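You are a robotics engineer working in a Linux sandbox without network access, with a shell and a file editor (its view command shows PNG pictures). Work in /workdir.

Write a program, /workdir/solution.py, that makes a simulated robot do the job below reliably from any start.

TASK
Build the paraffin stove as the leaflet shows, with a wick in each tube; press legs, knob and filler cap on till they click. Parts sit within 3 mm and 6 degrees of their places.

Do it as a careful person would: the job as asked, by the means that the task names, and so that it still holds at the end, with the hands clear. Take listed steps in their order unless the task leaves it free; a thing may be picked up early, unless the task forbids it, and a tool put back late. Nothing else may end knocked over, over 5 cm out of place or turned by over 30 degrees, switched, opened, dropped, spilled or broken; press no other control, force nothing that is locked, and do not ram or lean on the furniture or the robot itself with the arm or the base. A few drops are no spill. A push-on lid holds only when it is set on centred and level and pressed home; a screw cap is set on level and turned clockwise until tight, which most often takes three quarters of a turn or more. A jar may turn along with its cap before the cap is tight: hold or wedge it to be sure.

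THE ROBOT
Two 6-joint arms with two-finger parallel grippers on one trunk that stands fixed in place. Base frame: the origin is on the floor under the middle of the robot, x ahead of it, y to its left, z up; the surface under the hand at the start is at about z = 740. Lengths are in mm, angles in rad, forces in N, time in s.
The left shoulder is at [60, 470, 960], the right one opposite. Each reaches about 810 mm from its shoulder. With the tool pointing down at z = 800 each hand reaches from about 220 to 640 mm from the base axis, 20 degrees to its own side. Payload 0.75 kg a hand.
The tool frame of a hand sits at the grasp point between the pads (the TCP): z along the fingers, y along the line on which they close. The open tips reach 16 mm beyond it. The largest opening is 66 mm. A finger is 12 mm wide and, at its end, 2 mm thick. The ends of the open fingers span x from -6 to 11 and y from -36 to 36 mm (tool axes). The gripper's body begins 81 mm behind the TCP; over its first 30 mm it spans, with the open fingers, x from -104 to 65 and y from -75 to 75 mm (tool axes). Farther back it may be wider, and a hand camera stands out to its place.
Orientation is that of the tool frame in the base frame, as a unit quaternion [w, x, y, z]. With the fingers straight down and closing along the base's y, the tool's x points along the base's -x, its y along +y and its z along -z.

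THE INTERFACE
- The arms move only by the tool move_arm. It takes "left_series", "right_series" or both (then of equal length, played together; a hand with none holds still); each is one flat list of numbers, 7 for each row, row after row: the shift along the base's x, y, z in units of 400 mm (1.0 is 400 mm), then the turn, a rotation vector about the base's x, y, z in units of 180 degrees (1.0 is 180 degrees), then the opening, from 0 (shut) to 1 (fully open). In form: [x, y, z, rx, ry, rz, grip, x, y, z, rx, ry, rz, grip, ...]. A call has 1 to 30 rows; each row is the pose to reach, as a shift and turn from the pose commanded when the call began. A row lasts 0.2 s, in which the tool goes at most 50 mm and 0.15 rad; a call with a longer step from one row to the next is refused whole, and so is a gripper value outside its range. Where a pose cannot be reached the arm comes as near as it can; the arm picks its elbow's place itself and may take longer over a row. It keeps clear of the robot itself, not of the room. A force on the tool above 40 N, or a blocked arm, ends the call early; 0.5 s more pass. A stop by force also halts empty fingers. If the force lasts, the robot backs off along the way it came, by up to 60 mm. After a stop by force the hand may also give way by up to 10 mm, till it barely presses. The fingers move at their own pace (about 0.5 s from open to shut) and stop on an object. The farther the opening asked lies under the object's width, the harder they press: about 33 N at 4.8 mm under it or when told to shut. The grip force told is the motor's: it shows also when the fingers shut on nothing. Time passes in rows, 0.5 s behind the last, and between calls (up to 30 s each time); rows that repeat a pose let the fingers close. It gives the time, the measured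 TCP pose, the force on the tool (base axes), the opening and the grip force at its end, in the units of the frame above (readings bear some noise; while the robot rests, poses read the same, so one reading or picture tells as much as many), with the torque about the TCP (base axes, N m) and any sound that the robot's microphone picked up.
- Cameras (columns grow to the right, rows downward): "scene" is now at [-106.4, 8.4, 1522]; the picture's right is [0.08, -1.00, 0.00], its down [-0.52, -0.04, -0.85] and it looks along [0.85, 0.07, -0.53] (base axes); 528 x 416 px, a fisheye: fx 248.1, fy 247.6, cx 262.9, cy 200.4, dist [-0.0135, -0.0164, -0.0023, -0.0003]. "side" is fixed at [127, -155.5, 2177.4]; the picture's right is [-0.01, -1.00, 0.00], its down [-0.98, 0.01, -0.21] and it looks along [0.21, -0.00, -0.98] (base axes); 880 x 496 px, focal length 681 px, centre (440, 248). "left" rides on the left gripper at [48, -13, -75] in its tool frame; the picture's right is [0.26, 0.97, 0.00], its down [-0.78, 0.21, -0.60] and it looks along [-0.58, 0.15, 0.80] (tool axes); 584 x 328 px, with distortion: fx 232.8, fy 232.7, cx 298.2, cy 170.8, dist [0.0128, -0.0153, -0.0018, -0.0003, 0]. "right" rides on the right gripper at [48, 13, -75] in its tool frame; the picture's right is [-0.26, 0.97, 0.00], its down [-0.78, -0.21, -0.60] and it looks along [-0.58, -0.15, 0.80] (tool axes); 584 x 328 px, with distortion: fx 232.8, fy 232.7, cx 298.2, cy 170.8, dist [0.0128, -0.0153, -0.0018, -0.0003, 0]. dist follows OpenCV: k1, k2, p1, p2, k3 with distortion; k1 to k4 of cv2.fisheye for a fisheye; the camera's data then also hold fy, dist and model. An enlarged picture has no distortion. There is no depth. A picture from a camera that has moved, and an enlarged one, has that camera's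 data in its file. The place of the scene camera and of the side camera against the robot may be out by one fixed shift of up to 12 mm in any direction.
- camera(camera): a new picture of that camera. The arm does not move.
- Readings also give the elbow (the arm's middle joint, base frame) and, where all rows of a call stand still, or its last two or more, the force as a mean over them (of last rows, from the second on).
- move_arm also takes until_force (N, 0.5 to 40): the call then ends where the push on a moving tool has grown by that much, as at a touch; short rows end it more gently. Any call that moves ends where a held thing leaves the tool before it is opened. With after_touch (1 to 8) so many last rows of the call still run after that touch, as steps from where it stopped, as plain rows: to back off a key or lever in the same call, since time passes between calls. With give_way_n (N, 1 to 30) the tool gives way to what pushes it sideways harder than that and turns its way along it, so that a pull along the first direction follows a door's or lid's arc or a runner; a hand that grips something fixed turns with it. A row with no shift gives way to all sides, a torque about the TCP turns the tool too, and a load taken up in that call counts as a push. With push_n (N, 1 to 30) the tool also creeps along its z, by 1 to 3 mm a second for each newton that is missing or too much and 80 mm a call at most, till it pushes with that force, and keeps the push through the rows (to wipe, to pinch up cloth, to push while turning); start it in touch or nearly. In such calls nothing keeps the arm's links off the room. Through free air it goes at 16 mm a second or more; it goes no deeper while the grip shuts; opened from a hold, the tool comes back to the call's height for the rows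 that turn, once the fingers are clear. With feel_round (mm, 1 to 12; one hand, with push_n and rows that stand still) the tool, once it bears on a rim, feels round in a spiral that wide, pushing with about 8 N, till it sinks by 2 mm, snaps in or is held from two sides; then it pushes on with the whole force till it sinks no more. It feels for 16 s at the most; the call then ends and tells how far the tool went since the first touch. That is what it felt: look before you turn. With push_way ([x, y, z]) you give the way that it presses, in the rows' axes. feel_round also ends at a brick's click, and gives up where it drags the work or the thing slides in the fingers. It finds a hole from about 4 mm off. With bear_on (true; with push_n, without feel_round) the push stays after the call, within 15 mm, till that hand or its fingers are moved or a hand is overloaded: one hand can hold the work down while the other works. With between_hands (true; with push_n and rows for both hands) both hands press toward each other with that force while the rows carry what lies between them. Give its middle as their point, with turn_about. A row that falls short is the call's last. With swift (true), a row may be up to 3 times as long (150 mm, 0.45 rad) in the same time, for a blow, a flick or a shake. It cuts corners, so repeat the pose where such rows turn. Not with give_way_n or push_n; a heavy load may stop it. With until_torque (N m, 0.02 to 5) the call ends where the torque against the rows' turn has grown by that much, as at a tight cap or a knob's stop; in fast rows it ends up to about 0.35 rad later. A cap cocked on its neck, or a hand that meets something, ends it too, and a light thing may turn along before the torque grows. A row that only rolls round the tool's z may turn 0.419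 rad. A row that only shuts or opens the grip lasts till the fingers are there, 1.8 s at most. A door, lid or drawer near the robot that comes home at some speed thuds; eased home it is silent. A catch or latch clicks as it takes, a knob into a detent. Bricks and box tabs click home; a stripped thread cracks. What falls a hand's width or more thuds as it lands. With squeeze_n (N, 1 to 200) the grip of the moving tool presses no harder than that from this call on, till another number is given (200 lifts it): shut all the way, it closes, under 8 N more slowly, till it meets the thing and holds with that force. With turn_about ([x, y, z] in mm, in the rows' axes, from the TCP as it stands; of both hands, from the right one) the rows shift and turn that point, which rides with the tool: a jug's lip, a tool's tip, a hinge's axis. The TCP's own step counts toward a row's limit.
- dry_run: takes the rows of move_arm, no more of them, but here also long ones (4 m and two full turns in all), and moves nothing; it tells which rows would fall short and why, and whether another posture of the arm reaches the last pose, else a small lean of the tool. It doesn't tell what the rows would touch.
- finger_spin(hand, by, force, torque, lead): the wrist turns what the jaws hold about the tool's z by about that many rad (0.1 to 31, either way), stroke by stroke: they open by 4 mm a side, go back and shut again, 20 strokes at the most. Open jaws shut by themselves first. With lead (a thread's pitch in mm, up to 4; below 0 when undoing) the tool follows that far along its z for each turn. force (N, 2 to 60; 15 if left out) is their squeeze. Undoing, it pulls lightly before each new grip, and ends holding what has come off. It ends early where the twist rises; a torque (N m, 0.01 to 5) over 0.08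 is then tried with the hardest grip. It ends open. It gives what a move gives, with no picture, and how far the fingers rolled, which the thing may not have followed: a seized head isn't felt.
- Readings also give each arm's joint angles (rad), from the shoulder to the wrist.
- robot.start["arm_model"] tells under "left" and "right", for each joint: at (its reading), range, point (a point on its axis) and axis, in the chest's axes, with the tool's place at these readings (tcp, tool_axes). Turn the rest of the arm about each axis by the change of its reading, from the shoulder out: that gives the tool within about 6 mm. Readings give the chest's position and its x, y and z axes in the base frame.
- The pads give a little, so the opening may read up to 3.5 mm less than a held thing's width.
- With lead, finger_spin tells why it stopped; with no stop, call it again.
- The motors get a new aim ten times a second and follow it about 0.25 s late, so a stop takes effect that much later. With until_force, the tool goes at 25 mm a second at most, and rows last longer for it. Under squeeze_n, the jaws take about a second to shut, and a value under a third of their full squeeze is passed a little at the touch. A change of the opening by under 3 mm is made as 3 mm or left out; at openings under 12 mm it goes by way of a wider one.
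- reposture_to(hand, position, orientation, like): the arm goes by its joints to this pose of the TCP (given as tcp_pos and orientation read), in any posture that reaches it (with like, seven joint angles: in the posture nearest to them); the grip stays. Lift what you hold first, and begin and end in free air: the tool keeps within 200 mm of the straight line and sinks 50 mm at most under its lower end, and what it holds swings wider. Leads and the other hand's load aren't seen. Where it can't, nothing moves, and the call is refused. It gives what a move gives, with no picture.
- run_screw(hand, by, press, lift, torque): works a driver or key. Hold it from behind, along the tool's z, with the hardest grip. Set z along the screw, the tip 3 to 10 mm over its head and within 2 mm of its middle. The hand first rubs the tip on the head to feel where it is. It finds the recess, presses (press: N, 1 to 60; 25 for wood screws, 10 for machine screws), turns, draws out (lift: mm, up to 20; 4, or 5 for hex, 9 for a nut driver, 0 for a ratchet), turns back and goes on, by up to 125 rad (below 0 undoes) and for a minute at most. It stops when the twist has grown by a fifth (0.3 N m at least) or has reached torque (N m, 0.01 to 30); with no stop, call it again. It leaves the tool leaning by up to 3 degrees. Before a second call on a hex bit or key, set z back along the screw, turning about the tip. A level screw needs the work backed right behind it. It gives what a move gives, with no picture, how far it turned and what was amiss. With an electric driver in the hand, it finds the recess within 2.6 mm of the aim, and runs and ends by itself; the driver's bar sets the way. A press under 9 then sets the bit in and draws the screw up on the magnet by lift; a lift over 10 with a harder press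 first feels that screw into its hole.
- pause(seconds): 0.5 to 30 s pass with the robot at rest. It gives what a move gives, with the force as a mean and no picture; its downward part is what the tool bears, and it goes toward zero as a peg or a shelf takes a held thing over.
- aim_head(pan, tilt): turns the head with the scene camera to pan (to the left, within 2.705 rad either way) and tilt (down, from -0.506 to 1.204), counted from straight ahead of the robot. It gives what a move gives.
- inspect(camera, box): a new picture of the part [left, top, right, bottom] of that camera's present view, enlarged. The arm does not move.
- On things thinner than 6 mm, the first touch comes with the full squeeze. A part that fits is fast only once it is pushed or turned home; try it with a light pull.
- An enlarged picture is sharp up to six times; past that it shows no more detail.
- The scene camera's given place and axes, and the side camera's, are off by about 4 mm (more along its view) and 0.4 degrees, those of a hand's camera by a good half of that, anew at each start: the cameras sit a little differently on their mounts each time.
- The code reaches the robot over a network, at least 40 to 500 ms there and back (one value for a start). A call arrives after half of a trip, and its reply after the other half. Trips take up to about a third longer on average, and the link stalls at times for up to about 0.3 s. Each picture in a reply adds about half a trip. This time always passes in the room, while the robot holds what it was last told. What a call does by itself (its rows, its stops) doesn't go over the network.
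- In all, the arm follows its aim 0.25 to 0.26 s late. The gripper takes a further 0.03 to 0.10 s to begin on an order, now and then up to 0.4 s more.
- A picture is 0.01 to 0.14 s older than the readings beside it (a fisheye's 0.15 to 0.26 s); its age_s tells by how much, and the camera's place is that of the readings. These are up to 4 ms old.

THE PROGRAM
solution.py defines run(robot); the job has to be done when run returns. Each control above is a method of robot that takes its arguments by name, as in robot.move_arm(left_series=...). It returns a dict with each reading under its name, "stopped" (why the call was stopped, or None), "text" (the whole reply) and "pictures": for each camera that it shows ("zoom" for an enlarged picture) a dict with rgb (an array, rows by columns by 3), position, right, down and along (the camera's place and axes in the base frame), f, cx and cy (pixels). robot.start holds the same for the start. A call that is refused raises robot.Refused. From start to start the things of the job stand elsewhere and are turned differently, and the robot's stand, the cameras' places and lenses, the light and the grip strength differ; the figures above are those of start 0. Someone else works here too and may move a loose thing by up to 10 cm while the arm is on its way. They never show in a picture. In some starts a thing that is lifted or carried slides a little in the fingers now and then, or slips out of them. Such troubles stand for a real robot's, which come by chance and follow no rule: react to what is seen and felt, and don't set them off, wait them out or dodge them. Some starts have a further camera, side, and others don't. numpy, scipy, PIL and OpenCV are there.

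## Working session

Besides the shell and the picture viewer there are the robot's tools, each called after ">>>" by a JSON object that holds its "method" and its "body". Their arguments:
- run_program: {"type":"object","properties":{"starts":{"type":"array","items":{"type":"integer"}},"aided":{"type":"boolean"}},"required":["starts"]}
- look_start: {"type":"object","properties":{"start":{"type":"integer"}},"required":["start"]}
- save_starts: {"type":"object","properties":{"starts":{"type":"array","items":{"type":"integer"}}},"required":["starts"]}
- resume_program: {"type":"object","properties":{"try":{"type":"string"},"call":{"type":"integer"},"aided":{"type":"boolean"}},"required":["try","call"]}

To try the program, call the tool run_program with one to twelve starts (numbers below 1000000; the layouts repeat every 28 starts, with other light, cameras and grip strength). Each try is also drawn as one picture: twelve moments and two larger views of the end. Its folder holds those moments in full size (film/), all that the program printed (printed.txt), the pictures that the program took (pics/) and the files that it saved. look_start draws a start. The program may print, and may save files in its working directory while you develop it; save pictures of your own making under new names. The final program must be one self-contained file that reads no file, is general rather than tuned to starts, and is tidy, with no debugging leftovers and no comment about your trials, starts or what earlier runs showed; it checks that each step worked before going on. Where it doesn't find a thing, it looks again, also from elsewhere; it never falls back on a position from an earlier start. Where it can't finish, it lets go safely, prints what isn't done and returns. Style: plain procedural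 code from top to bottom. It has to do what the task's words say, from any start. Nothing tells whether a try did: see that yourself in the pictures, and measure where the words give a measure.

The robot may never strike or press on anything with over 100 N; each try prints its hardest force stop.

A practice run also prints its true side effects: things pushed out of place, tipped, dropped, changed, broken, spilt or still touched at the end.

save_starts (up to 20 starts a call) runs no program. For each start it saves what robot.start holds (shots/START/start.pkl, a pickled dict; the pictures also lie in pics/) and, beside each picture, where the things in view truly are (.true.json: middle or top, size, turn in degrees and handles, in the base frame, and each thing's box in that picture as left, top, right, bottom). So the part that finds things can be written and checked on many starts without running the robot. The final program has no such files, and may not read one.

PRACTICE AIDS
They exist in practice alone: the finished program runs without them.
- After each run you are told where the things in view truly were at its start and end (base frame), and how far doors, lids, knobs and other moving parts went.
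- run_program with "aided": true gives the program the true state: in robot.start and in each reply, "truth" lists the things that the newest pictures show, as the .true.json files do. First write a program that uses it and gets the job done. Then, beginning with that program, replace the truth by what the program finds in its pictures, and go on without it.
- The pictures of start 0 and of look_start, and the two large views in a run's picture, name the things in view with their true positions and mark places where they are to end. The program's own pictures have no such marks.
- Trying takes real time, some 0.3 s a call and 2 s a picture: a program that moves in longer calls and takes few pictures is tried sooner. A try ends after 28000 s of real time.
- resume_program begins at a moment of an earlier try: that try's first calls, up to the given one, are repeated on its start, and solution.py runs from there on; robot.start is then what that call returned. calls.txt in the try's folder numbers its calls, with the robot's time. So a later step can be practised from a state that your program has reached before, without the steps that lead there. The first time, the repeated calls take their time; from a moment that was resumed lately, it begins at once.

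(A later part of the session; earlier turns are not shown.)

View /workdir/runs/038_start180/film.png

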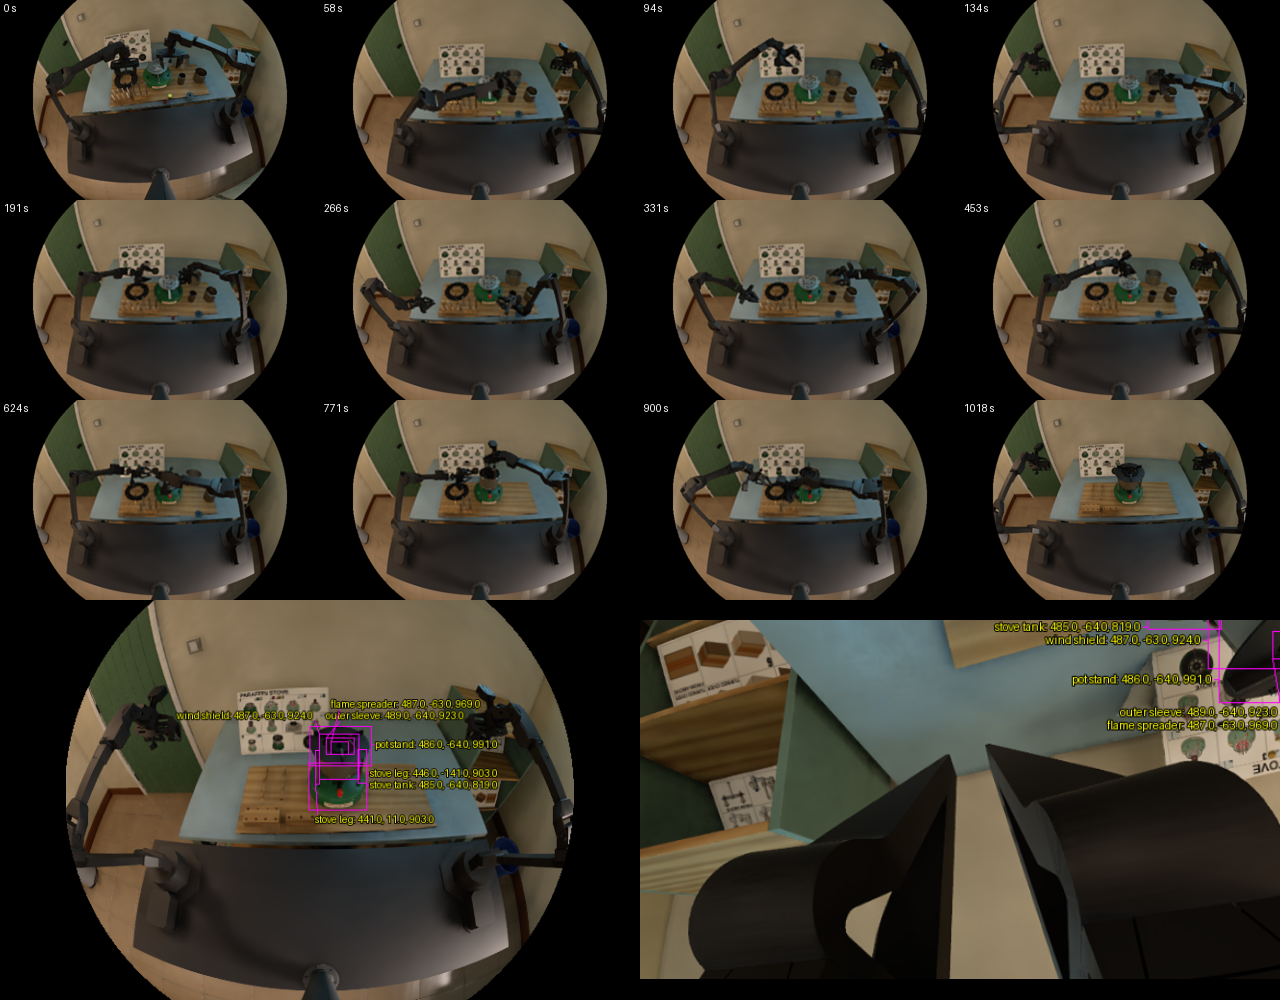

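```bash
cd /workdir && cat src/i_main.py
```

```text
# ---------------------------------------------------------------- the job

STEPS = ([('filler cap', shift(*NECK, 62.5)), ('knob', shift(*PIN, 88))]
         + [('wick', shift(*TUBES[i], 62)) for i in (7, 0, 6, 1, 5, 2, 4, 3)]
         + [(name, shift(0, 0, 126)) for name in ('inner sleeve', 'outer sleeve', 'wind shield')]
         + [('flame spreader', shift(0, 0, 203))] + [('leg', shift(*p, 62)) for p in SOCKETS]
         + [('pot stand', shift(0, 0, 227.5))])
ATTEMPTS = 12


def setbacks():
    """What may go wrong in a step: a check fails, a call is refused, or a fit has no solution."""
    return Trouble, WORLD.robot.Refused, ValueError


def prepare():
    """Calibrates both arms and the scene camera on the tank; starts over if the tank is moved meanwhile."""
    for _ in range(3):
        WORLD.tank_guess = WORLD.tank.pose
        try:
            for arm in WORLD.arms:
                calibrate(arm)
                park(arm)
            return align_scene()
        except setbacks() as trouble:
            print('trying again:', trouble)
            for arm in WORLD.arms:
                park(arm)
            forget_calibration()
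            find_stove()
            survey()
    raise Trouble('the arms could not be calibrated')


def loose(name):
    return [t for t in WORLD.things if t.name == name and t not in WORLD.built]


def seat_for(name, nominal):
    """The seat in the base frame; the flame spreader's follows the inner sleeve half way."""
    seat = WORLD.tank.pose @ nominal
    for part in WORLD.built:
        if name == 'flame spreader' and part.shape is INNER:
            seat[:2, 3] = (seat[:2, 3] + carry(part.pose, INNER.height * UP)[:2]) / 2
    return seat


def make_way(thing, seat):
    """Sets a loose part aside if it stands in the way; the step then has to be planned anew."""
    obstacle = find_obstacle(thing, seat)
    plan = obstacle and plan_stopover(obstacle, seat)
    if plan:
        pick_up(plan)
        set_down(obstacle, seat)
        raise Trouble(f'the {obstacle.name} had to be set aside')


def fetch(choices, seat):
    """Takes the handiest of these parts into a hand. Of like parts a hand prefers those on its own side, which leaves
    the others to the other hand. Where no good grip serves for the seat too, it returns the step that will change
    the grip."""
    plans = []
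    for thing in sorted(choices, key=lambda t: t.tumbled):
        if thing.tumbled and any(plan.merit > -8 for plan in plans):
            break
        WORLD.current = thing
        if not thing.examined and (thing.tumbled or thing.shape is CAP):
            examine(thing)
        plans += filter(None, [plan_transfer(thing, seat)])
    middle = np.mean([t.pose[1, 3] for t in choices])
    best, detour = max(plans, default=None, key=lambda p: p.merit - 2 * p.thing.failures
                       + (p.thing.pose[1, 3] - middle) * p.arm.shoulder[1] / 12000), None
    thing = WORLD.current = best.thing if best else thing
    if best is None or best.merit < (-8.5 if thing.shape in WIDE else -12):
        make_way(thing, seat)
        plan, step = plan_offer(thing, seat) if thing.shape in WIDE else None, hand_over
        if plan is None and thing.shape is not STAND:
            plan, step = plan_stopover(thing, seat), set_down
        if plan and (best is None or plan.merit > best.merit + 5 + 4 * thing.detours):
            best, detour = plan, step
    if best is None:
        thing.examined = False
        examine(thing)
        raise Trouble(f'the {thing.name} cannot be gripped where it is')
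    pick_up(best)
    return detour


def back_off():
    """Takes the hands out of tight spots; a part that has clicked stays where it is."""
    for arm in WORLD.arms:
        try:
            if arm.load and arm.load.fast:
                release(arm)
            withdraw(arm)
        except setbacks() as trouble:
            print('while backing off:', trouble)


def attempt(name, nominal):
    """One go at a part, from wherever it is; tells whether the part then sits in its place."""
    find_missing()
    thing, detour = WORLD.current, None
    for arm in WORLD.arms:
        if arm.load and arm.load is not thing:
            set_down(arm.load, None)
    if thing and not thing.arm and not thing.shape.craft.forces and in_place(thing, seat_for(name, nominal)):
        return seated(thing, seat_for(name, nominal))
    if thing is None or thing.arm is None:
        detour = fetch(list(filter(on_stove, loose(name))) or loose(name), seat_for(name, nominal))
    follow_stove()
    seat, thing = seat_for(name, nominal), WORLD.current
    plan = plan_place(thing, seat) if not detour and thing.failures % 4 < 3 else None
    if plan:
        put_in(thing, seat, plan.postures)
        return thing.fast if thing.shape.craft.forces else seated(thing, seat)
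    thing.detours += 1
    detour = detour or (hand_over if thing.shape is STAND else set_down)
    detour(thing, seat)
    return False


def install(name, nominal):
    """Fits one part, and starts over if a step fails."""
    WORLD.current = None
    for _ in range(ATTEMPTS):
        try:
            done = attempt(name, nominal)
        except setbacks() as trouble:
            print('trying again:', trouble)
            back_off()
            done = WORLD.current is not None and WORLD.current.fast
        thing = WORLD.current
        if done:
            if thing.fast or thing.shape is WICK:
                thing.pose = seat_for(name, nominal)
            return WORLD.built.append(thing)
        if thing:
            thing.failures += 1
    raise Trouble(f'the {name} could not be fitted')


def clear_away():
    """Sets down what a hand still holds and takes both hands away."""
    back_off()
    for arm in WORLD.arms if WORLD.board else ():
        try:
            if arm.load:
                set_down(arm.load, None)
            park(arm)
        except setbacks() as trouble:
            print('while clearing away:', trouble)


def run(robot):
    steps = list(STEPS)
    try:
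        begin(robot)
        prepare()
        while steps:
            install(*steps[0])
            steps.pop(0)
        print('the stove is built')
    except setbacks() as trouble:
        print(f'stopped: {trouble}; not fitted:', ', '.join(name for name, _ in steps))
    clear_away()
```

```bash
cd /workdir && cat src/g_plan.py
```

```text
# ---------------------------------------------------------------- planning grips

def grips_on(shape, spots, tilts):
    """Grips (tool pose, thickness, merit) at the spots (azimuth, radius, height, thickness, demerit), with the tool
    leaning by the tilts, of which the first is best. What may lie flat has further grips with the very fingertips,
    the knob also by its ends, and the pot stand by its faces."""
    options = [(spot, (0, tilt, roll), 0) for spot in spots for tilt in tilts for roll in (0, 180)]
    if shape in SLENDER + (KNOB,):
        depth = min(shape.radius - 1.2, 4)
        options += [(spots[0], (0, tilt, roll), 6 - (depth - 5.5 * abs(np.cos(tilt * DEG))) / np.sin(tilt * DEG))
                    for tilt in (45, 55, 65, 77, 90, 105, 120) for roll in (0, 180)]
    if shape is KNOB:
        options += [((0, r, 12, 24, 1 + abs(r)), (0, tilt, roll), 0)
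                    for r in (0, -3.5, 3.5) for tilt in (80, 90, 100) for roll in (90, 270)]
    if shape is STAND:
        options += [((a, 84, 2, 4, -4.5), (way, 90, roll), 0)
                    for a in range(0, 120, 8) for way in (-115, -90, -65) for roll in (90, 270)]
    return [(spin(2, a * DEG) @ shift(0, r, h) @ heading(*np.radians(angles)) @ shift(-PAD - back * UP), thickness,
             -abs(abs(angles[1]) - tilts[0]) / 20 - demerit - min(3 * back, 4))
            for (a, r, h, thickness, demerit), angles, back in options]


def handling(shape, spots, tilts, lift, start, hovers, entry, weight, short=0., aside=0., forces=(), symmetry=24):
    """How a part is handled. It is lifted by lift and brought to start mm over its seat, from aside where the burner
    is in the way. It is watched at the hovers, engages at entry, is pressed with those forces and is let go at short.
    The small parts can also be gripped with the fingers barely open."""
    solids, options = pack([(shape, np.eye(4))]), []
    for grip, thickness, merit in grips_on(shape, spots, tilts):
        opened = FINGERS + np.outer(np.sign(FINGERS[:, 1]), [0, min(thickness + 13, 66) / 2, 0, 0])
        balls = np.vstack([opened, GRIPPER])
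        if (distance(carry(grip, balls[:, :3]), solids) - balls[:, 3]).min() > 2:
            options += [(grip, thickness, merit - (13 - extra) / 3, min(thickness + extra, 66))
                        for extra in ((13, 6) if shape in SMALL else (13,))]
    grips, widths, merit, openings = map(np.array, zip(*options))
    shape.craft = Record(grips=grips, widths=widths, merit=merit, openings=openings, lift=lift, start=start,
                         hovers=hovers, entry=entry, weight=weight, short=short, aside=aside, forces=forces,
                         turns=spin(2, np.arange(symmetry) * 2 * np.pi / symmetry))


FORCES = (11, 16, 20, 24, 27, 30)
LEANS = (0, 15, -15, 28, -28, 40, -40, 50, -50, 60, -60)
handling(KNOB, [(0, 0, 14, 19, 0), (0, 0, 5, 19, 5)], (45, 0, 15, 30, 55, 65, 75, 85, 95, 110, 135),
         50, 45, [24], 14, 0.1, forces=FORCES)
handling(CAP, [(0, 0, 11, 29, 0), (0, 0, 14, 29, 3)], (20, 0, 10, 30, 40, 50, 60, 70, 135), 50, 23, [21], 11.5, 0.3,
         aside=35, forces=FORCES[:3])
handling(WICK, [(0, 0, 73, 8, 0)], (60, 20, 30, 40, 50, 70, 80), 60, 101, [76], 66, 0.05, short=10, symmetry=60)
handling(INNER, [(0, 0, 66, 56, 0)], (50, 20, 30, 40, 60, 70, 80), 50, 53, [28], 9, 0.6)
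handling(OUTER, [(0, 48.6, 79, 2, 0), (0, 48.6, 83, 2, 2)], LEANS, 50, 102, [100, 20], 6, 1.1)
handling(SHIELD, [(0, 69.2, 81, 2, 0), (0, 69.2, 85, 2, 2)], LEANS, 50, 107, [105, 20], 6, 1.6)
handling(SPREADER, [(0, 0, 21, 14, 0)], (30, 0, 15, 40, 50, 60, 70), 50, 43, [18], 8, 0.8)
handling(LEG, [(0, 0, 161, 10, 0), (0, 0, 167, 10, 4), (0, 0, 175, 7.5, 9)], (60, 30, 40, 50, 70, 80, 90),
         70, 54, [32], 22, 1., forces=FORCES, symmetry=48)
handling(STAND, [(a, 78, h, 44, demerit) for a in range(0, 120, 8) for h, demerit in ((-3.5, -2), (-1, 0), (3, 14))],
         LEANS, 50, 42, [20], 11, 4., symmetry=3)


def ways_round(thing):
    """The turns of a part about itself for which its grips serve as well, and the skew of each in degrees: a small
    part that lies flat may be met askew, since the jaws turn it."""
    shape, pose, turns = thing.shape, pose_of(thing), thing.shape.craft.turns
    flat = not thing.arm and abs(pose[2, 2]) < 0.7 and shape is not STAND
    if flat:
        turns = spin(2, np.arctan2(-pose[2, 1], -pose[2, 0])) @ turns
    if shape in REVERSIBLE and (flat or pose[2, 2] < 0):
        turns = np.vstack([turns, turns @ flip(shape)])
    if not flat or shape not in SMALL:
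        return turns, np.zeros(len(turns))
    turns = np.vstack([turns[:1] @ spin(2, np.radians([-8, 8])), turns[:5], turns[-4:]])
    skews = np.array([0, -14, 14, -28, 28])
    middle = carry(pose, shape.middle)
    yaws = np.array([inv(pose) @ twist(np.r_[0, 0, 0, UP * skew * DEG], middle) @ pose for skew in skews])
    return (yaws[:, None] @ turns).reshape(-1, 4, 4), np.repeat(np.abs(skews), len(turns))


def on_stove(thing):
    return not thing.arm and norm((thing.pose - WORLD.tank.pose)[:2, 3]) < TANK.radius


def pick_stroke(grasp, thing):
    """Tool poses from the first look to the lifted part. A small part is lifted partly back the way the hand came,
    and a part on the stove till it is clear of the burner."""
    craft, way = thing.shape.craft, unit(UP - 2 * (thing.shape in SMALL) * grasp[..., :3, 2] * [1, 1, 0] / 3)
    return np.stack([grasp @ shift(0, 0, -70), grasp @ shift(0, 0, -25), grasp, shift(20 * way) @ grasp,
                     shift(max(craft.lift, craft.start * on_stove(thing)) * way) @ grasp], -3)


def place_stroke(seat, grips, craft):
    """Tool poses from above the seat to where the empty hand is clear again."""
    home = seat @ craft.turns @ grips[:, None]
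    start = craft.start * UP + craft.aside * unit((seat - WORLD.tank.pose)[:3, 3] * [1, 1, 0])
    low = shift(craft.short * UP) @ home
    return np.stack([shift(start) @ home, shift(min(craft.hovers[0], craft.short + 50) * UP) @ home,
                     low, low @ shift(0, 0, -20), low @ shift(0, 0, -55)], -3)


def rate(arm, strokes, solids, openings, needs, ease=0.04, alone=True):
    """Joint angles for the strokes (by grip and turn), with either bend of the wrist, and how roomy and easy each
    is. Needs is the room wanted at each pose of a stroke; 0 lets the fingertips come close to the board."""
    q = np.stack([solve(arm, strokes, bend) for bend in (1, -1)], -3)
    merit = np.full(q.shape[:-2], -np.inf)
    able = reachable(q, ease).all(-1) & (np.abs(np.diff(q, axis=-2)).max((-1, -2)) < 0.9)
    good, openings = q[able], np.broadcast_to(np.expand_dims(openings, -1), able.shape)[able]
    if len(good):
        spare = np.full(len(good), 8.)
        for i in 2, 0, 4, 1, 3:
            left = spare > -1.5
            if left.any():
                least = clearance(arm, good[left, i], solids, width=openings[left], alone=alone)
                spare[left] = np.minimum(spare[left], least - needs[i] if needs[i] else 2.5 * least)
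        strain = (np.maximum(stretch(good) - 555, 0) / 8 + 10 * np.maximum(0.55 - np.abs(good[..., 4]), 0)
                  + 2 * np.maximum(np.abs(good[..., 3]) - 1.3, 0)).max(-1)
        roominess = np.interp(spare, [-1.5, 0, 1, 3, 8], [-12, -7, -4.5, -2.2, 0.3])
        merit[able] = np.where(spare > -1.5, roominess - strain, -np.inf)
    return q.reshape(len(strokes), -1, 5, 6), merit.reshape(len(strokes), -1)


def rate_places(arm, thing, seat, grips, widths):
    craft, held = thing.shape.craft, thing.arm is arm
    needs = np.array([12, 4, 3, 3, 12]) - 1.5 * held
    needs[2] *= seat[2, 3] > WORLD.board.pose[2, 3] + 35
    openings = np.minimum(widths + 10, 63)[:, None]
    return rate(arm, place_stroke(seat, grips, craft), room(thing), openings, needs, -0.02 if held else 0.04)


def plan_place(thing, seat):
    """The best postures for bringing a held part to the seat, or None."""
    places, merit = rate_places(thing.arm, thing, seat, inv(thing.hold)[None], np.array([thing.arm.width + 1]))
    merit = merit[0] - 0.8 * norm(places[0, :, 0, 3:] - thing.arm.q[3:])
    return Record(merit=merit.max(), postures=places[0, merit.argmax()]) if merit.max() > -np.inf else None


def rate_picks(thing):
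    """For each free hand, the grips in which it can pick the part up, with the best few postures for each. After
    some failures the hand may pass closer to other things."""
    craft, (turns, skews), options = thing.shape.craft, ways_round(thing), []
    strokes = pick_stroke(pose_of(thing) @ turns @ craft.grips[:, None], thing)
    openings, solids = craft.openings[:, None] + 0.28 * skews, room(thing, margin=2 * (thing.failures < 3))
    for arm in [a for a in WORLD.arms if a is not thing.arm]:
        picks, merit = rate(arm, strokes, solids, openings, (10, 3, 0, 2, 8), alone=not thing.arm)
        merit = merit + craft.merit[:, None] - np.repeat(skews, 2) / 7
        usable = np.nonzero(merit.max(1) > -np.inf)[0]
        if len(usable):
            best = usable[:, None], np.argsort(-merit[usable], 1)[:, :16]
            pads, lenses = (carry(strokes[best[0], best[1] // 2, i], p) for i, p in ((2, PAD), (1, arm.mount[:3, 3])))
            view = distance(np.linspace(0.88 * pads + 0.12 * lenses, lenses, 14), screens(thing)).min(0)
            options.append(Record(arm=arm, usable=usable, picks=picks[best], skews=skews[best[1] // 2],
                                  merit=merit[best] - np.interp(view, [3, 12], [7, 0])))
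    return options


def plan_transfer(thing, seat, options=None):
    """The best hand, grip and postures for picking the part up on its way to the seat, or None."""
    craft, best = thing.shape.craft, None
    for option in rate_picks(thing) if options is None else options:
        grips, widths = craft.grips[option.usable], craft.widths[option.usable]
        places, place_merit = rate_places(option.arm, thing, seat, grips, widths)
        swirl = norm(option.picks[:, :, None, 4, 3:] - places[:, None, :, 0, 3:])
        merit = option.merit[:, :, None] + place_merit[:, None] - 0.8 * swirl + (option.arm is WORLD.worker)
        merit += RNG.normal(0, min(0.7 * thing.failures, 2), option.merit.shape)[..., None]
        g, i, _ = np.unravel_index(merit.argmax(), merit.shape)
        if merit.max() > (best.merit if best else -np.inf):
            k = option.usable[g]
            best = Record(merit=merit.max(), thing=thing, arm=option.arm, grip=craft.grips[k], width=craft.widths[k],
                          pick=option.picks[g, i], skew=option.skews[g, i],
                          opening=craft.openings[k] + 0.28 * option.skews[g, i])
    return best


def free_places(thing):
    """Poses in which the part could rest on the board, clear of everything else; for the pot stand, its battens."""
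    shape, others = thing.shape, room(thing, WORLD.board, WORLD.table)
    if shape is STAND:
        yield from (t.pose @ spin(2, a * DEG) for t in WORLD.things if t.shape is BATTENS for a in range(0, 120, 10))
    ways = lying(shape) if shape in SLENDER else UPRIGHT * 12 + lying(shape) * (shape in SMALL)
    for _ in range(600):
        place = shift(RNG.uniform(-190, 120), RNG.uniform(-360, 360), 0) @ ways[RNG.integers(len(ways))]
        beads = carry(place, shape.beads)
        on_board = (beads[:, :2] > [-200, -370]).all() and (beads[:, :2] < [130, 370]).all()
        if on_board and distance(carry(WORLD.board.pose, beads), others).min() > 18:
            yield WORLD.board.pose @ place


def onward_merit(thing, place, seat):
    """How well the part in work could be taken to its seat, with this thing (the same or another) at that place."""
    pose, arm = thing.pose, thing.arm
    thing.pose, thing.arm = place, None
    plan = plan_transfer(WORLD.current, seat)
    thing.pose, thing.arm = pose, arm
    return plan.merit if plan else -45 + 5 * place[2, 2]


def plan_stopover(thing, seat):
    """The best of some places on the board where the part can be set down for a better grip, or None."""
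    plans, best, options = [], None, None if thing.arm else rate_picks(thing)
    for place in free_places(thing):
        plan = plan_place(thing, place) if thing.arm else plan_transfer(thing, place, options)
        if plan:
            plan.place = place
            plans.append(plan)
        if len(plans) == 24:
            break
    for plan in sorted(plans, key=lambda p: -p.merit)[:12]:
        if best is None or plan.merit - 5 > best.total:
            plan.total = plan.merit + (0 if seat is None else onward_merit(thing, plan.place, seat))
            best = plan if best is None or plan.total > best.total else best
    return best


def find_obstacle(thing, seat):
    """The loose part that keeps the hands from the thing or from its seat, or None."""
    craft, limit = thing.shape.craft, -30 if thing.failures < 3 else -10

    def access():
        places = [rate_places(arm, thing, seat, craft.grips, craft.widths)[1].max() for arm in WORLD.arms]
        return min(max(places), max([option.merit.max() for option in rate_picks(thing)], default=-np.inf))

    if access() > limit:
        return None
    for obstacle in [t for t in WORLD.things if t.shape in MOVABLE and t is not thing and t not in WORLD.built]:
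        pose, obstacle.pose = obstacle.pose, None
        freed = access() > limit + 4
        obstacle.pose = pose
        if freed:
            return obstacle
    return None


def place_in_air(shape):
    top = RNG.uniform([280, -120, 1040], [420, 120, 1110])
    return shift(top - shape.height * UP) @ spin(2, RNG.uniform(0, 2 * np.pi))


def plan_offer(thing, seat):
    """The best way to pick the part up for handing it over to a hand that reaches its seat, or None. On a sleeve
    the giver has to lean well aside, to leave room for the taker."""
    craft, options = thing.shape.craft, rate_picks(thing)
    for option in options:
        option.merit += rate_places(other(option.arm), thing, seat, craft.grips, craft.widths)[1].max()
        if thing.shape is not STAND:
            option.merit += 1.5 - 20 * (-craft.grips[option.usable, 2, 2:3] > 0.8)
    plans = [plan_transfer(thing, place_in_air(thing.shape), options) for _ in range(10)]
    return max(filter(None, plans), key=lambda p: p.merit, default=None)


def plan_meeting(thing, seat):
    """The posture in which the held part is best offered to the other hand."""
    giver, now, options = thing.arm, thing.arm.q, []
    for _ in range(12 if thing.shape is STAND else 30):
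        there = plan_place(thing, place_in_air(thing.shape))
        if there:
            giver.q = there.postures[2]
            onward = plan_transfer(thing, seat)
            giver.q = now
            options += [(there.merit + onward.merit, there.postures[2])] if onward else []
    if not options:
        raise Trouble(f'the {thing.name} cannot be handed over')
    return max(options, key=lambda option: option[0])[1]
```

```bash
cd /workdir && cat src/h_work.py
```

```text
# ---------------------------------------------------------------- picking up

def doubt_about(thing, pose):
    """How far a thing that stands or lies about may be from this pose."""
    shape, first_look = thing.shape, thing.tumbled and not thing.examined
    if thing.arm or shape is STAND and thing.last is not None:
        return slack(4, 3)
    if shape is STAND:
        return slack([4, 4, 1.5], [0.7, 0.7, 2])
    if shape in SLENDER and pose[2, 2] > 0.97:
        return slack([3.5, 3.5, 1], 0.01) + slack(0.01, [1.5, 1.5, 0.01], pose[:3, 3])
    tilt = 14 if shape in SMALL else 9 if first_look else 5
    return slack([6, 6, 5] if first_look else [4, 4, 2], 0.01) + slack(0.01, [tilt, tilt, 0.01], axes=pose[:3, :3])


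def tumbles(thing):
    """The other poses that a part may have if it has fallen: the guesses so far, and other ways up."""
    shape = thing.shape
    if shape is STAND or shape in SLENDER or thing.examined or thing.arm or not thing.tumbled:
        return thing.guesses[1:]
    ways = stances(shape) + [way @ flip(shape) for way in [thing.pose] + lying(shape) if shape not in REVERSIBLE]
    return thing.guesses[1:] + [shift(carry(thing.pose - way, shape.middle)) @ way for way in ways]


def refit(thing, pics):
    """Corrects the place of a thing that stands or lies about; tells whether the pictures show it."""
    shape, others = thing.shape, screens(thing)
    fits = [fit(shape, pose, doubt_about(thing, pose), pics, others) for pose in [thing.pose] + tumbles(thing)]
    fits = [s for s in fits if not thing.handled or thing.arm or distance(carry(s.pose, shape.middle), others) > 0]
    seen = max(fits, key=lambda s: s.score * s.count / (s.count + 8), default=None)
    if seen is None or seen.score < (0.55 if shape is KNOB else 0.42) or seen.count < 20:
        return False
    if shape is LEG and thing.tumbled and not thing.examined:
        doubt = slack([0.7, 0.7, 4], 0.3, axes=seen.pose[:3, :3])
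        ends = [fit(LEG_ENDS, pose, doubt, pics, others) for pose in (seen.pose, seen.pose @ flip(LEG))]
        seen = max(ends, key=lambda s: s.score + 0.1 * s.pose[2, 2])
    thing.pose, thing.guesses = seen.pose, []
    if thing.arm:
        thing.hold = inv(tool_pose(thing.arm)) @ seen.pose
    return True


def examine(thing):
    """Looks closely at a thing, and from another side if it is not made out; one that fell needs two views."""
    target, others = carry(thing.pose, thing.shape.middle), screens(thing)
    marks = np.vstack([carry(pose, thing.shape.beads) for pose in [thing.pose] + thing.guesses[::3]])
    reach = 125 + 1.5 * max(thing.shape.radius, thing.shape.height / 2)
    views, pics, needed = [], [], 1 + thing.handled
    for _ in range(needed + 1):
        options = []
        for arm in WORLD.arms:
            for q in lookouts(arm, target, (reach, reach + 110), (0, 50 * DEG), count=600)[:40]:
                eye = (tool_pose(arm, q) @ arm.mount)[:3, 3]
                merit = (-3 * blocked(marks, eye, others).mean() - norm(eye - target) / 300 - 0.08 * norm(q - arm.q)
                         + sum(2 * min(norm(unit(eye - target) - view), 0.6) for view in views))
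                options.append((merit, arm, q, unit(eye - target)))
        if not options:
            break
        _, arm, q, view = max(options, key=lambda o: o[0])
        open_wide(arm)
        travel(arm, q)
        steady(arm)
        views.append(view)
        pics.append(zoom(arm, marks, 14))
        thing.examined = len(pics) >= needed and refit(thing, pics[-needed:])
        if thing.examined:
            return
    lose(thing, 'is no longer where it was')


def make_room(arm, postures):
    """Takes the other arm away if it stands near any of these postures."""
    if apart(arm, *arm_balls(arm, postures, load=load_of(arm))).min() < 45:
        park(other(arm))


def pick_up(plan):
    """Closes in on the part, looking twice, and lifts it off the board or out of the other hand."""
    thing, arm, giver = plan.thing, plan.arm, plan.thing.arm
    planned = pose_of(thing)
    grasp = inv(planned) @ tool_pose(arm, plan.pick[2])
    if not giver:
        make_room(arm, plan.pick)
    travel(arm, plan.pick[0])
    set_grip(arm, plan.opening)
    pics, arm.retreat = [], tool_pose(arm)
    for back in (25, 0):
        thing.pose = pose_of(thing)
        marks = carry(thing.pose, thing.shape.beads)
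        pics.append(zoom(arm, marks[norm(marks - carry(thing.pose, grasp[:3, 3])) < 150], 12))
        pics[-1].doubt = 0.25
        if not refit(thing, pics):
            if giver:
                raise Trouble(f'the {thing.name} cannot be made out in the other hand')
            lose(thing, 'is no longer where it was')
        change = gap(thing.pose, planned, grasp[:3, 3])
        tight = clearance(arm, solve(arm, thing.pose @ grasp), room(thing), alone=True) < -2.5
        if norm(change[:3]) > 10 or norm(change[3:]) > 12 * DEG or tight:
            raise Trouble(f'the {thing.name} lies otherwise than it seemed')
        miss = go(arm, thing.pose @ grasp @ shift(0, 0, -back), 3. if back else 1.5, free=back > 0)
    if miss > 4 or not max(plan.width - 5, 1) < set_grip(arm, 0) < plan.width + 3 + 0.25 * plan.skew:
        set_grip(arm, plan.opening)
        raise Trouble(f'the fingers missed the {thing.name}')
    off_centre = carry(inv(tool_pose(arm)) @ thing.pose @ grasp, PAD) - PAD
    arm.retreat = None if giver else pick_stroke(tool_pose(arm), thing)[4]
    thing.home, thing.handled, thing.news = None if giver else thing.pose, True, []
    thing.hold, thing.arm = shift(off_centre * [1, 0, 1]) @ inv(plan.grip), arm
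    arm.load, arm.bearing, WORLD.worker = thing, True, arm
    withdraw(arm)
    if giver:
        release(giver)
        park(giver)


def play_in(tool, wide):
    """How far a held part may have moved in the fingers: so many times the usual."""
    return slack(1, 0.3) + slack(wide * np.array([1.5, 0.5, 1.5]), wide * np.array([2, 3.5, 2]), carry(tool, PAD),
                                 tool[:3, :3])


def check_hold(thing):
    """Finds how a wide part hangs in the fingers, by the scene camera and the hand's own."""
    tool, pose = tool_pose(thing.arm), pose_of(thing)
    pics = [zoom(arm, carry(pose, thing.shape.beads), 25) for arm in (None, thing.arm)]
    pics[0].doubt = 2.5
    fits = [fit(thing.shape, pose, play_in(tool, wide), pics, screens(thing)) for wide in (1, 3, 3, 5)]
    seen = max(fits, key=lambda s: s.score * s.count / (s.count + 30))
    if seen.score > 0.4 and seen.count > 60:
        thing.hold = inv(tool) @ seen.pose


def hand_over(thing, seat):
    """Passes the held part to the other hand."""
    posture = plan_meeting(thing, seat)
    park(other(thing.arm))
    travel(thing.arm, posture)
    steady(thing.arm)
    check_hold(thing)
    plan = plan_transfer(thing, seat)
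    if plan is None:
        raise Trouble(f'the {thing.name} cannot be handed over')
    pick_up(plan)


# ---------------------------------------------------------------- watching a part go in

def register(pic):
    """Corrects a picture's place by the stove in it, so that what it shows is measured against the stove."""
    shape, pose, others = stove(), WORLD.tank.pose, screens(*WORLD.built)
    pic.doubt = 0.
    for doubt in slack(1.2 if pic.arm else 2.5, 0.35), slack(5, 1.2):
        seen = fit(shape, pose, doubt, [pic], others)
        if seen.score > 0.4 and seen.count > 30:
            pic.fix, pic.doubt = pose @ inv(seen.pose), 0.15
            return True
    return False


def stove_view():
    corners = carry(WORLD.tank.pose, [[x, y, z] for x in (-100, 100) for y in (-100, 100) for z in (30, 200)])
    return zoom(None, corners, 10)


def align_scene():
    """Sets the scene camera's place right by the tank, so that it shows from now on whether the stove has moved."""
    pic = stove_view()
    if not register(pic) or norm(carry(pic.fix @ WORLD.tank.pose - WORLD.tank.pose, TANK.middle)) > 7:
        raise Trouble('the tank has been moved')
    WORLD.scene_fix = pic.fix @ WORLD.scene_fix


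def follow_stove():
    """Checks by the scene camera that the stove still stands where it did."""
    pic, pose = stove_view(), WORLD.tank.pose
    pic.doubt = 0.1
    for doubt in slack([1.5, 1.5, 0.01], [0.01, 0.01, 0.6]), slack([7, 7, 0.01], [0.01, 0.01, 3]):
        seen = fit(stove(), pose, doubt, [pic], screens(*WORLD.built))
        if seen.count < 120:
            return
        if seen.score > 0.42:
            return move_stove(seen.pose)
    WORLD.doubtful = True
    raise Trouble('the stove is no longer where it was')


def seat_marks(thing, seat):
    """The foot of the part, and the mouth that it has to enter."""
    foot = thing.shape.beads[thing.shape.beads[:, 2] < 1] * [1.05, 1.05, 1]
    return np.vstack([carry(pose_of(thing), foot + 2 * UP), carry(seat, foot + (thing.shape.craft.entry + 1) * UP)])


def shown_share(marks, camera, others, balls):
    eye, ahead = camera[:3, 3], unit(carry(inv(camera), marks))
    return 1 - (blocked(marks, eye, others) | shaded(marks, eye, *balls) | (np.abs(ahead[:, 1]) > 0.55)).mean()


def stance_now():
    return [(a, a.q, a.width) for a in WORLD.arms]


def watch_from(arm, thing, marks, postures, eyes):
    """Sets the free arm's camera where it sees the marks well, across the views so far, and out of the way."""
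    others, target, carrier = screens(thing), marks.mean(0), other(arm)
    reach = 150 + 0.9 * thing.shape.radius
    options = lookouts(arm, target, (reach, reach + 150), (35 * DEG, 85 * DEG), count=2500, spare=40)
    options = np.vstack([arm.q, options[:150]])
    balls = arm_balls(arm, options)
    options = options[np.min([apart(arm, *balls, q) for q in postures], 0) > 45]
    hand, merits = arm_balls(carrier, carrier.q), []
    flat = np.array([1, 1, 0.15 if thing.shape in SLENDER else 0.7])
    for q in options:
        camera = tool_pose(arm, q) @ arm.mount
        view = unit(target - camera[:3, 3])
        across = min([norm(np.cross(unit((target - e) * flat), unit(view * flat))) for e in eyes] + [0.75])
        merits.append(4 * shown_share(marks, camera, others, hand) + 3 * across - abs(view[2] + 0.45)
                      - abs(norm(target - camera[:3, 3]) - reach) / 250 - max(stretch(q) - 555, 0) / 40
                      - 9 * (view @ camera[:3, :3] @ [0, -0.25, 0.97] < 0.965)
                      - 0.1 * norm(q - arm.q) + 0.35 * np.array_equal(q, arm.q))
    for best in [options[i] for i in np.argsort(merits)[::-1][:4] if merits[i] > 0.5]:
        if np.array_equal(best, arm.q):
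            return True
        if route(arm, best):
            travel(arm, best)
            set_grip(arm, 66) if arm.grip < 1 else steady(arm)
            return True
    return False


def stove_picture(arm, thing, marks):
    """A picture of the part and its surroundings on the stove, if the stove is recognised in it."""
    pic = zoom(arm, marks, max(42 - thing.shape.radius, 18))
    return [pic] if register(pic) else []


def foot_doubt(seen, shape):
    lever = seen.pose[:3, 3] - carry(seen.pose, shape.middle)
    foot = np.c_[np.eye(3), np.cross(lever, np.eye(3))]
    return np.sqrt(np.linalg.eigvalsh((foot @ seen.cover @ foot.T)[:2, :2]).max())


def measure(thing, seat, postures):
    """Finds how the held part hangs in the fingers and against the stove, by views from several sides; by more of
    them once the part has missed its seat."""
    arm, shape, tool, pose = thing.arm, thing.shape, tool_pose(thing.arm), pose_of(thing)
    marks, others, balls = seat_marks(thing, seat), screens(thing), robot_balls(stance_now())
    body = carry(pose, shape.beads[shape.beads[:, 2] < 95])
    pics, found = [], None
    if shown_share(marks, camera_pose(WORLD.scene), others, balls) > 0.4:
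        pics += stove_picture(None, thing, np.vstack([marks, body]))
    if shown_share(body, tool @ arm.mount, others, balls) > 0.3 and (not pics or shape.radius > 20):
        pics += stove_picture(arm, thing, np.vstack([marks, body]))
    for look in range(3):
        if watch_from(other(arm), thing, marks, postures, [camera_pose(p)[:3, 3] for p in pics if p.arm or not look]):
            for pic in stove_picture(other(arm), thing, np.vstack([marks, body])):
                drift = tool_pose(arm) @ inv(tool)
                pic.fix = inv(drift) @ pic.fix
                pics.append(pic)
        for wide in (1, 3) if pics else ():
            seen = fit(shape, pose, play_in(tool, wide), pics, others)
            if seen.score > (0.42 if found is None or wide == 1 else found.score + 0.04) and seen.count > 25:
                found = seen
            if seen.score > 0.6:
                break
        if found and foot_doubt(found, shape) < 0.7 and (look or not thing.missed):
            break
    if found is None and not pics:
        WORLD.doubtful = True
        raise Trouble('the stove is no longer where it was')
    if found is None:
        raise Trouble(f'the {thing.name} cannot be made out in the fingers')
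    thing.hold = inv(tool) @ found.pose


def aligned(thing, seat):
    """The tool's pose that has the held part in its seat, with the least turn from where it is now."""
    return nearest_seat(thing, seat) @ inv(thing.hold)


def nearest_seat(thing, seat):
    pose = pose_of(thing)
    if thing.shape is STAND:
        return min(seat @ thing.shape.craft.turns, key=lambda T: norm(gap(T, pose)[3:]))
    goal = swing(pose[:3, 2], seat[:3, 2], np.zeros(3)) @ pose
    goal[:3, 3] = seat[:3, 3]
    return goal


def height_over(thing, seat):
    return (pose_of(thing) - seat)[2, 3]


def align(thing, seat, hover, postures):
    """Holds the part straight over its seat, as the cameras confirm."""
    arm, craft = thing.arm, thing.shape.craft
    for _ in range(4):
        go(arm, shift(hover * UP) @ aligned(thing, seat), 3., thing.hold[:3, 3])
        measure(thing, seat, postures)
        low = solve(arm, shift(craft.short * UP) @ aligned(thing, seat))
        if clearance(arm, low, room(thing), alone=True) < -1 or not reachable(low, -0.08):
            raise Trouble(f'the {thing.name} has shifted in the fingers')
        miss = gap(shift(hover * UP) @ aligned(thing, seat), tool_pose(arm), thing.hold[:3, 3])
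        if norm(miss[:2]) < 6 and norm(miss[3:]) < 6 * DEG:
            return
    raise Trouble(f'the {thing.name} does not come over its seat')


def enter(thing, seat):
    """Lets the part's foot into the mouth of its seat; if it sits on the rim, it is rubbed about a little."""
    arm, craft = thing.arm, thing.shape.craft
    foot = thing.hold[:3, 3]
    go(arm, shift((craft.entry + 5) * UP) @ aligned(thing, seat), 1.2, foot)
    deep = shift((craft.entry - 8) * UP) @ aligned(thing, seat)
    for aside in [np.zeros(3)] + [polar(r, a + r) for r in (1.5, 3) for a in np.arange(4) * np.pi / 2]:
        glide(arm, shift(aside) @ deep, 3, free=False)
        if height_over(thing, seat) < craft.entry - 3.5:
            return True
    return False


def press(arm, thing, home, forces):
    """Pushes straight down towards the tool pose at which the part is home, ever harder, till it clicks."""
    for force in forces:
        if thing.fast:
            break
        q = solve(arm, shift(max((tool_pose(arm) - home)[2, 3] - 3, 0) * UP) @ home)
        way = -np.sign(jacobian(arm, q, PAD)[2]) * [0, 1, 1, 0, 1, 0]
        if play(arm, [aim_for(arm, q, 0.6 * way) + strain_for(arm, q, PAD, -force * UP)] * 4)['stopped']:
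            break
    steady(arm)
    return thing.fast


def let_go(arm):
    thing, arm.load = arm.load, None
    if thing.arm is arm:
        thing.pose, thing.arm = pose_of(thing), None
    set_grip(arm, arm.width + 11)


def release(arm):
    """Opens the fingers and draws the hand back."""
    let_go(arm)
    arm.retreat = tool_pose(arm) @ shift(0, 0, -55)
    withdraw(arm)


def tamp(thing, seat):
    """Lets go of a small part that sits on its seat, and presses on its top with the shut fingers."""
    arm, shape, held = thing.arm, thing.shape, aligned(thing, seat)
    tips = carry(inv(thing.hold), FINGERS[:, :3])
    rise = shape.height - (tips[:, 2] - FINGERS[:, 3])[norm(tips[:, :2]) < 0.7 * shape.radius].min()
    above = shift((rise + 8) * UP) @ held
    let_go(arm)
    go(arm, above, 1.5, free=False)
    arm.retreat = above @ shift(0, 0, -40)
    if set_grip(arm, 0) < 3:
        go(arm, above, 1.2)
        glide(arm, shift(rise * UP) @ held, 3, free=False)
        press(arm, thing, shift(rise * UP) @ held, FORCES)
        glide(arm, above, 5, free=False)
    withdraw(arm)


def put_in(thing, seat, postures):
    """Carries the held part to its seat and fits it there."""
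    arm, craft = thing.arm, thing.shape.craft
    make_room(arm, postures)
    travel(arm, postures[0])
    for hover in craft.hovers + craft.hovers[-1:]:
        align(thing, seat, hover, postures)
        if hover > craft.hovers[-1]:
            continue
        arm.retreat = shift(hover * UP) @ aligned(thing, seat)
        if enter(thing, seat) or thing.fast:
            arm.bearing = False
            glide(arm, shift((craft.short - 2) * UP) @ aligned(thing, seat), 6, free=False)
            if not craft.forces or press(arm, thing, aligned(thing, seat), craft.forces):
                return release(arm)
            if thing.shape in SMALL:
                return tamp(thing, seat)
        thing.missed = True
    raise Trouble(f'the {thing.name} does not go home')


def set_down(thing, seat):
    """Sets the held part down on the board, where it can best be taken on to the seat."""
    arm, plan = thing.arm, plan_stopover(thing, seat)
    if plan is None:
        raise Trouble(f'there is no place for the {thing.name}')
    make_room(arm, plan.postures)
    travel(arm, plan.postures[0])
    go(arm, shift(8 * UP) @ aligned(thing, plan.place), 2.)
    arm.bearing = False
    glide(arm, shift(-2 * UP) @ aligned(thing, plan.place), 3, free=False)
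    release(arm)
    thing.pose = nearest_seat(thing, plan.place)


def in_place(thing, seat):
    """A part can stand proud of its seat, but hardly sink below it."""
    miss = gap(thing.pose, nearest_seat(thing, seat), thing.shape.middle)
    return norm(miss[:3] * [1, 1, 0.8 if miss[2] > 0 else 0.35]) < 2.7 and norm(miss[3:]) < 4 * DEG


def seated(thing, seat):
    """Looks at the part that was let go, from elsewhere too if in doubt; tells whether it sits in its place."""
    shape, others, balls = thing.shape, screens(thing), robot_balls(stance_now())
    guess, watcher = nearest_seat(thing, seat), other(WORLD.worker)
    marks = carry(guess, shape.beads)
    marks = marks[~blocked(marks, marks.mean(0) + 500 * UP, others)]
    pics, found = [], False
    for arm in watcher, WORLD.worker, None:
        camera = tool_pose(arm) @ arm.mount if arm else camera_pose(WORLD.scene)
        if len(pics) < 2 and shown_share(marks, camera, others, balls) > 0.3:
            pics += stove_picture(arm, thing, marks)
    for look in range(3):
        if look and watch_from(watcher, thing, marks, [WORLD.worker.q], [camera_pose(p)[:3, 3] for p in pics]):
            pics += stove_picture(watcher, thing, marks)
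        for doubt in (slack([1, 1, 3], [1.5, 1.5, 0.5]), slack([3, 3, 8], [5, 5, 1])) if pics else ():
            seen = fit(shape, guess, doubt, pics, others)
            if seen.score > 0.42:
                thing.pose, found = seen.pose, True
                break
        if found and (look or in_place(thing, seat)):
            return in_place(thing, seat)
    lose(thing, 'is not seen in its place')
```

```bash
cd /workdir && cat runs/038_start177/printed.txt; ls runs/038_start177; wc -l runs/038_start177/calls.txt; ls runs/038_start177/pics | tail -5
```

```text
trying again: the pot stand has slipped out of the fingers
trying again: the pot stand is no longer where it was
trying again: the pot stand is no longer where it was
trying again: the pot stand lies otherwise than it seemed
trying again: the pot stand cannot be made out in the other hand
trying again: the pot stand lies otherwise than it seemed
trying again: the pot stand cannot be made out in the other hand
trying again: the pot stand cannot be made out in the other hand
trying again: the pot stand cannot be made out in the other hand
trying again: the pot stand cannot be made out in the other hand
trying again: the pot stand cannot be made out in the other hand
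trying again: the pot stand cannot be made out in the other hand
stopped: the pot stand could not be fitted; not fitted: pot stand
while clearing away: there is no place for the pot stand
calls.txt
film
film.png
pics
printed.txt
solution.py
874 runs/038_start177/calls.txt
928_zoom.png
929_zoom.json
929_zoom.png
933_zoom.json
933_zoom.png
```

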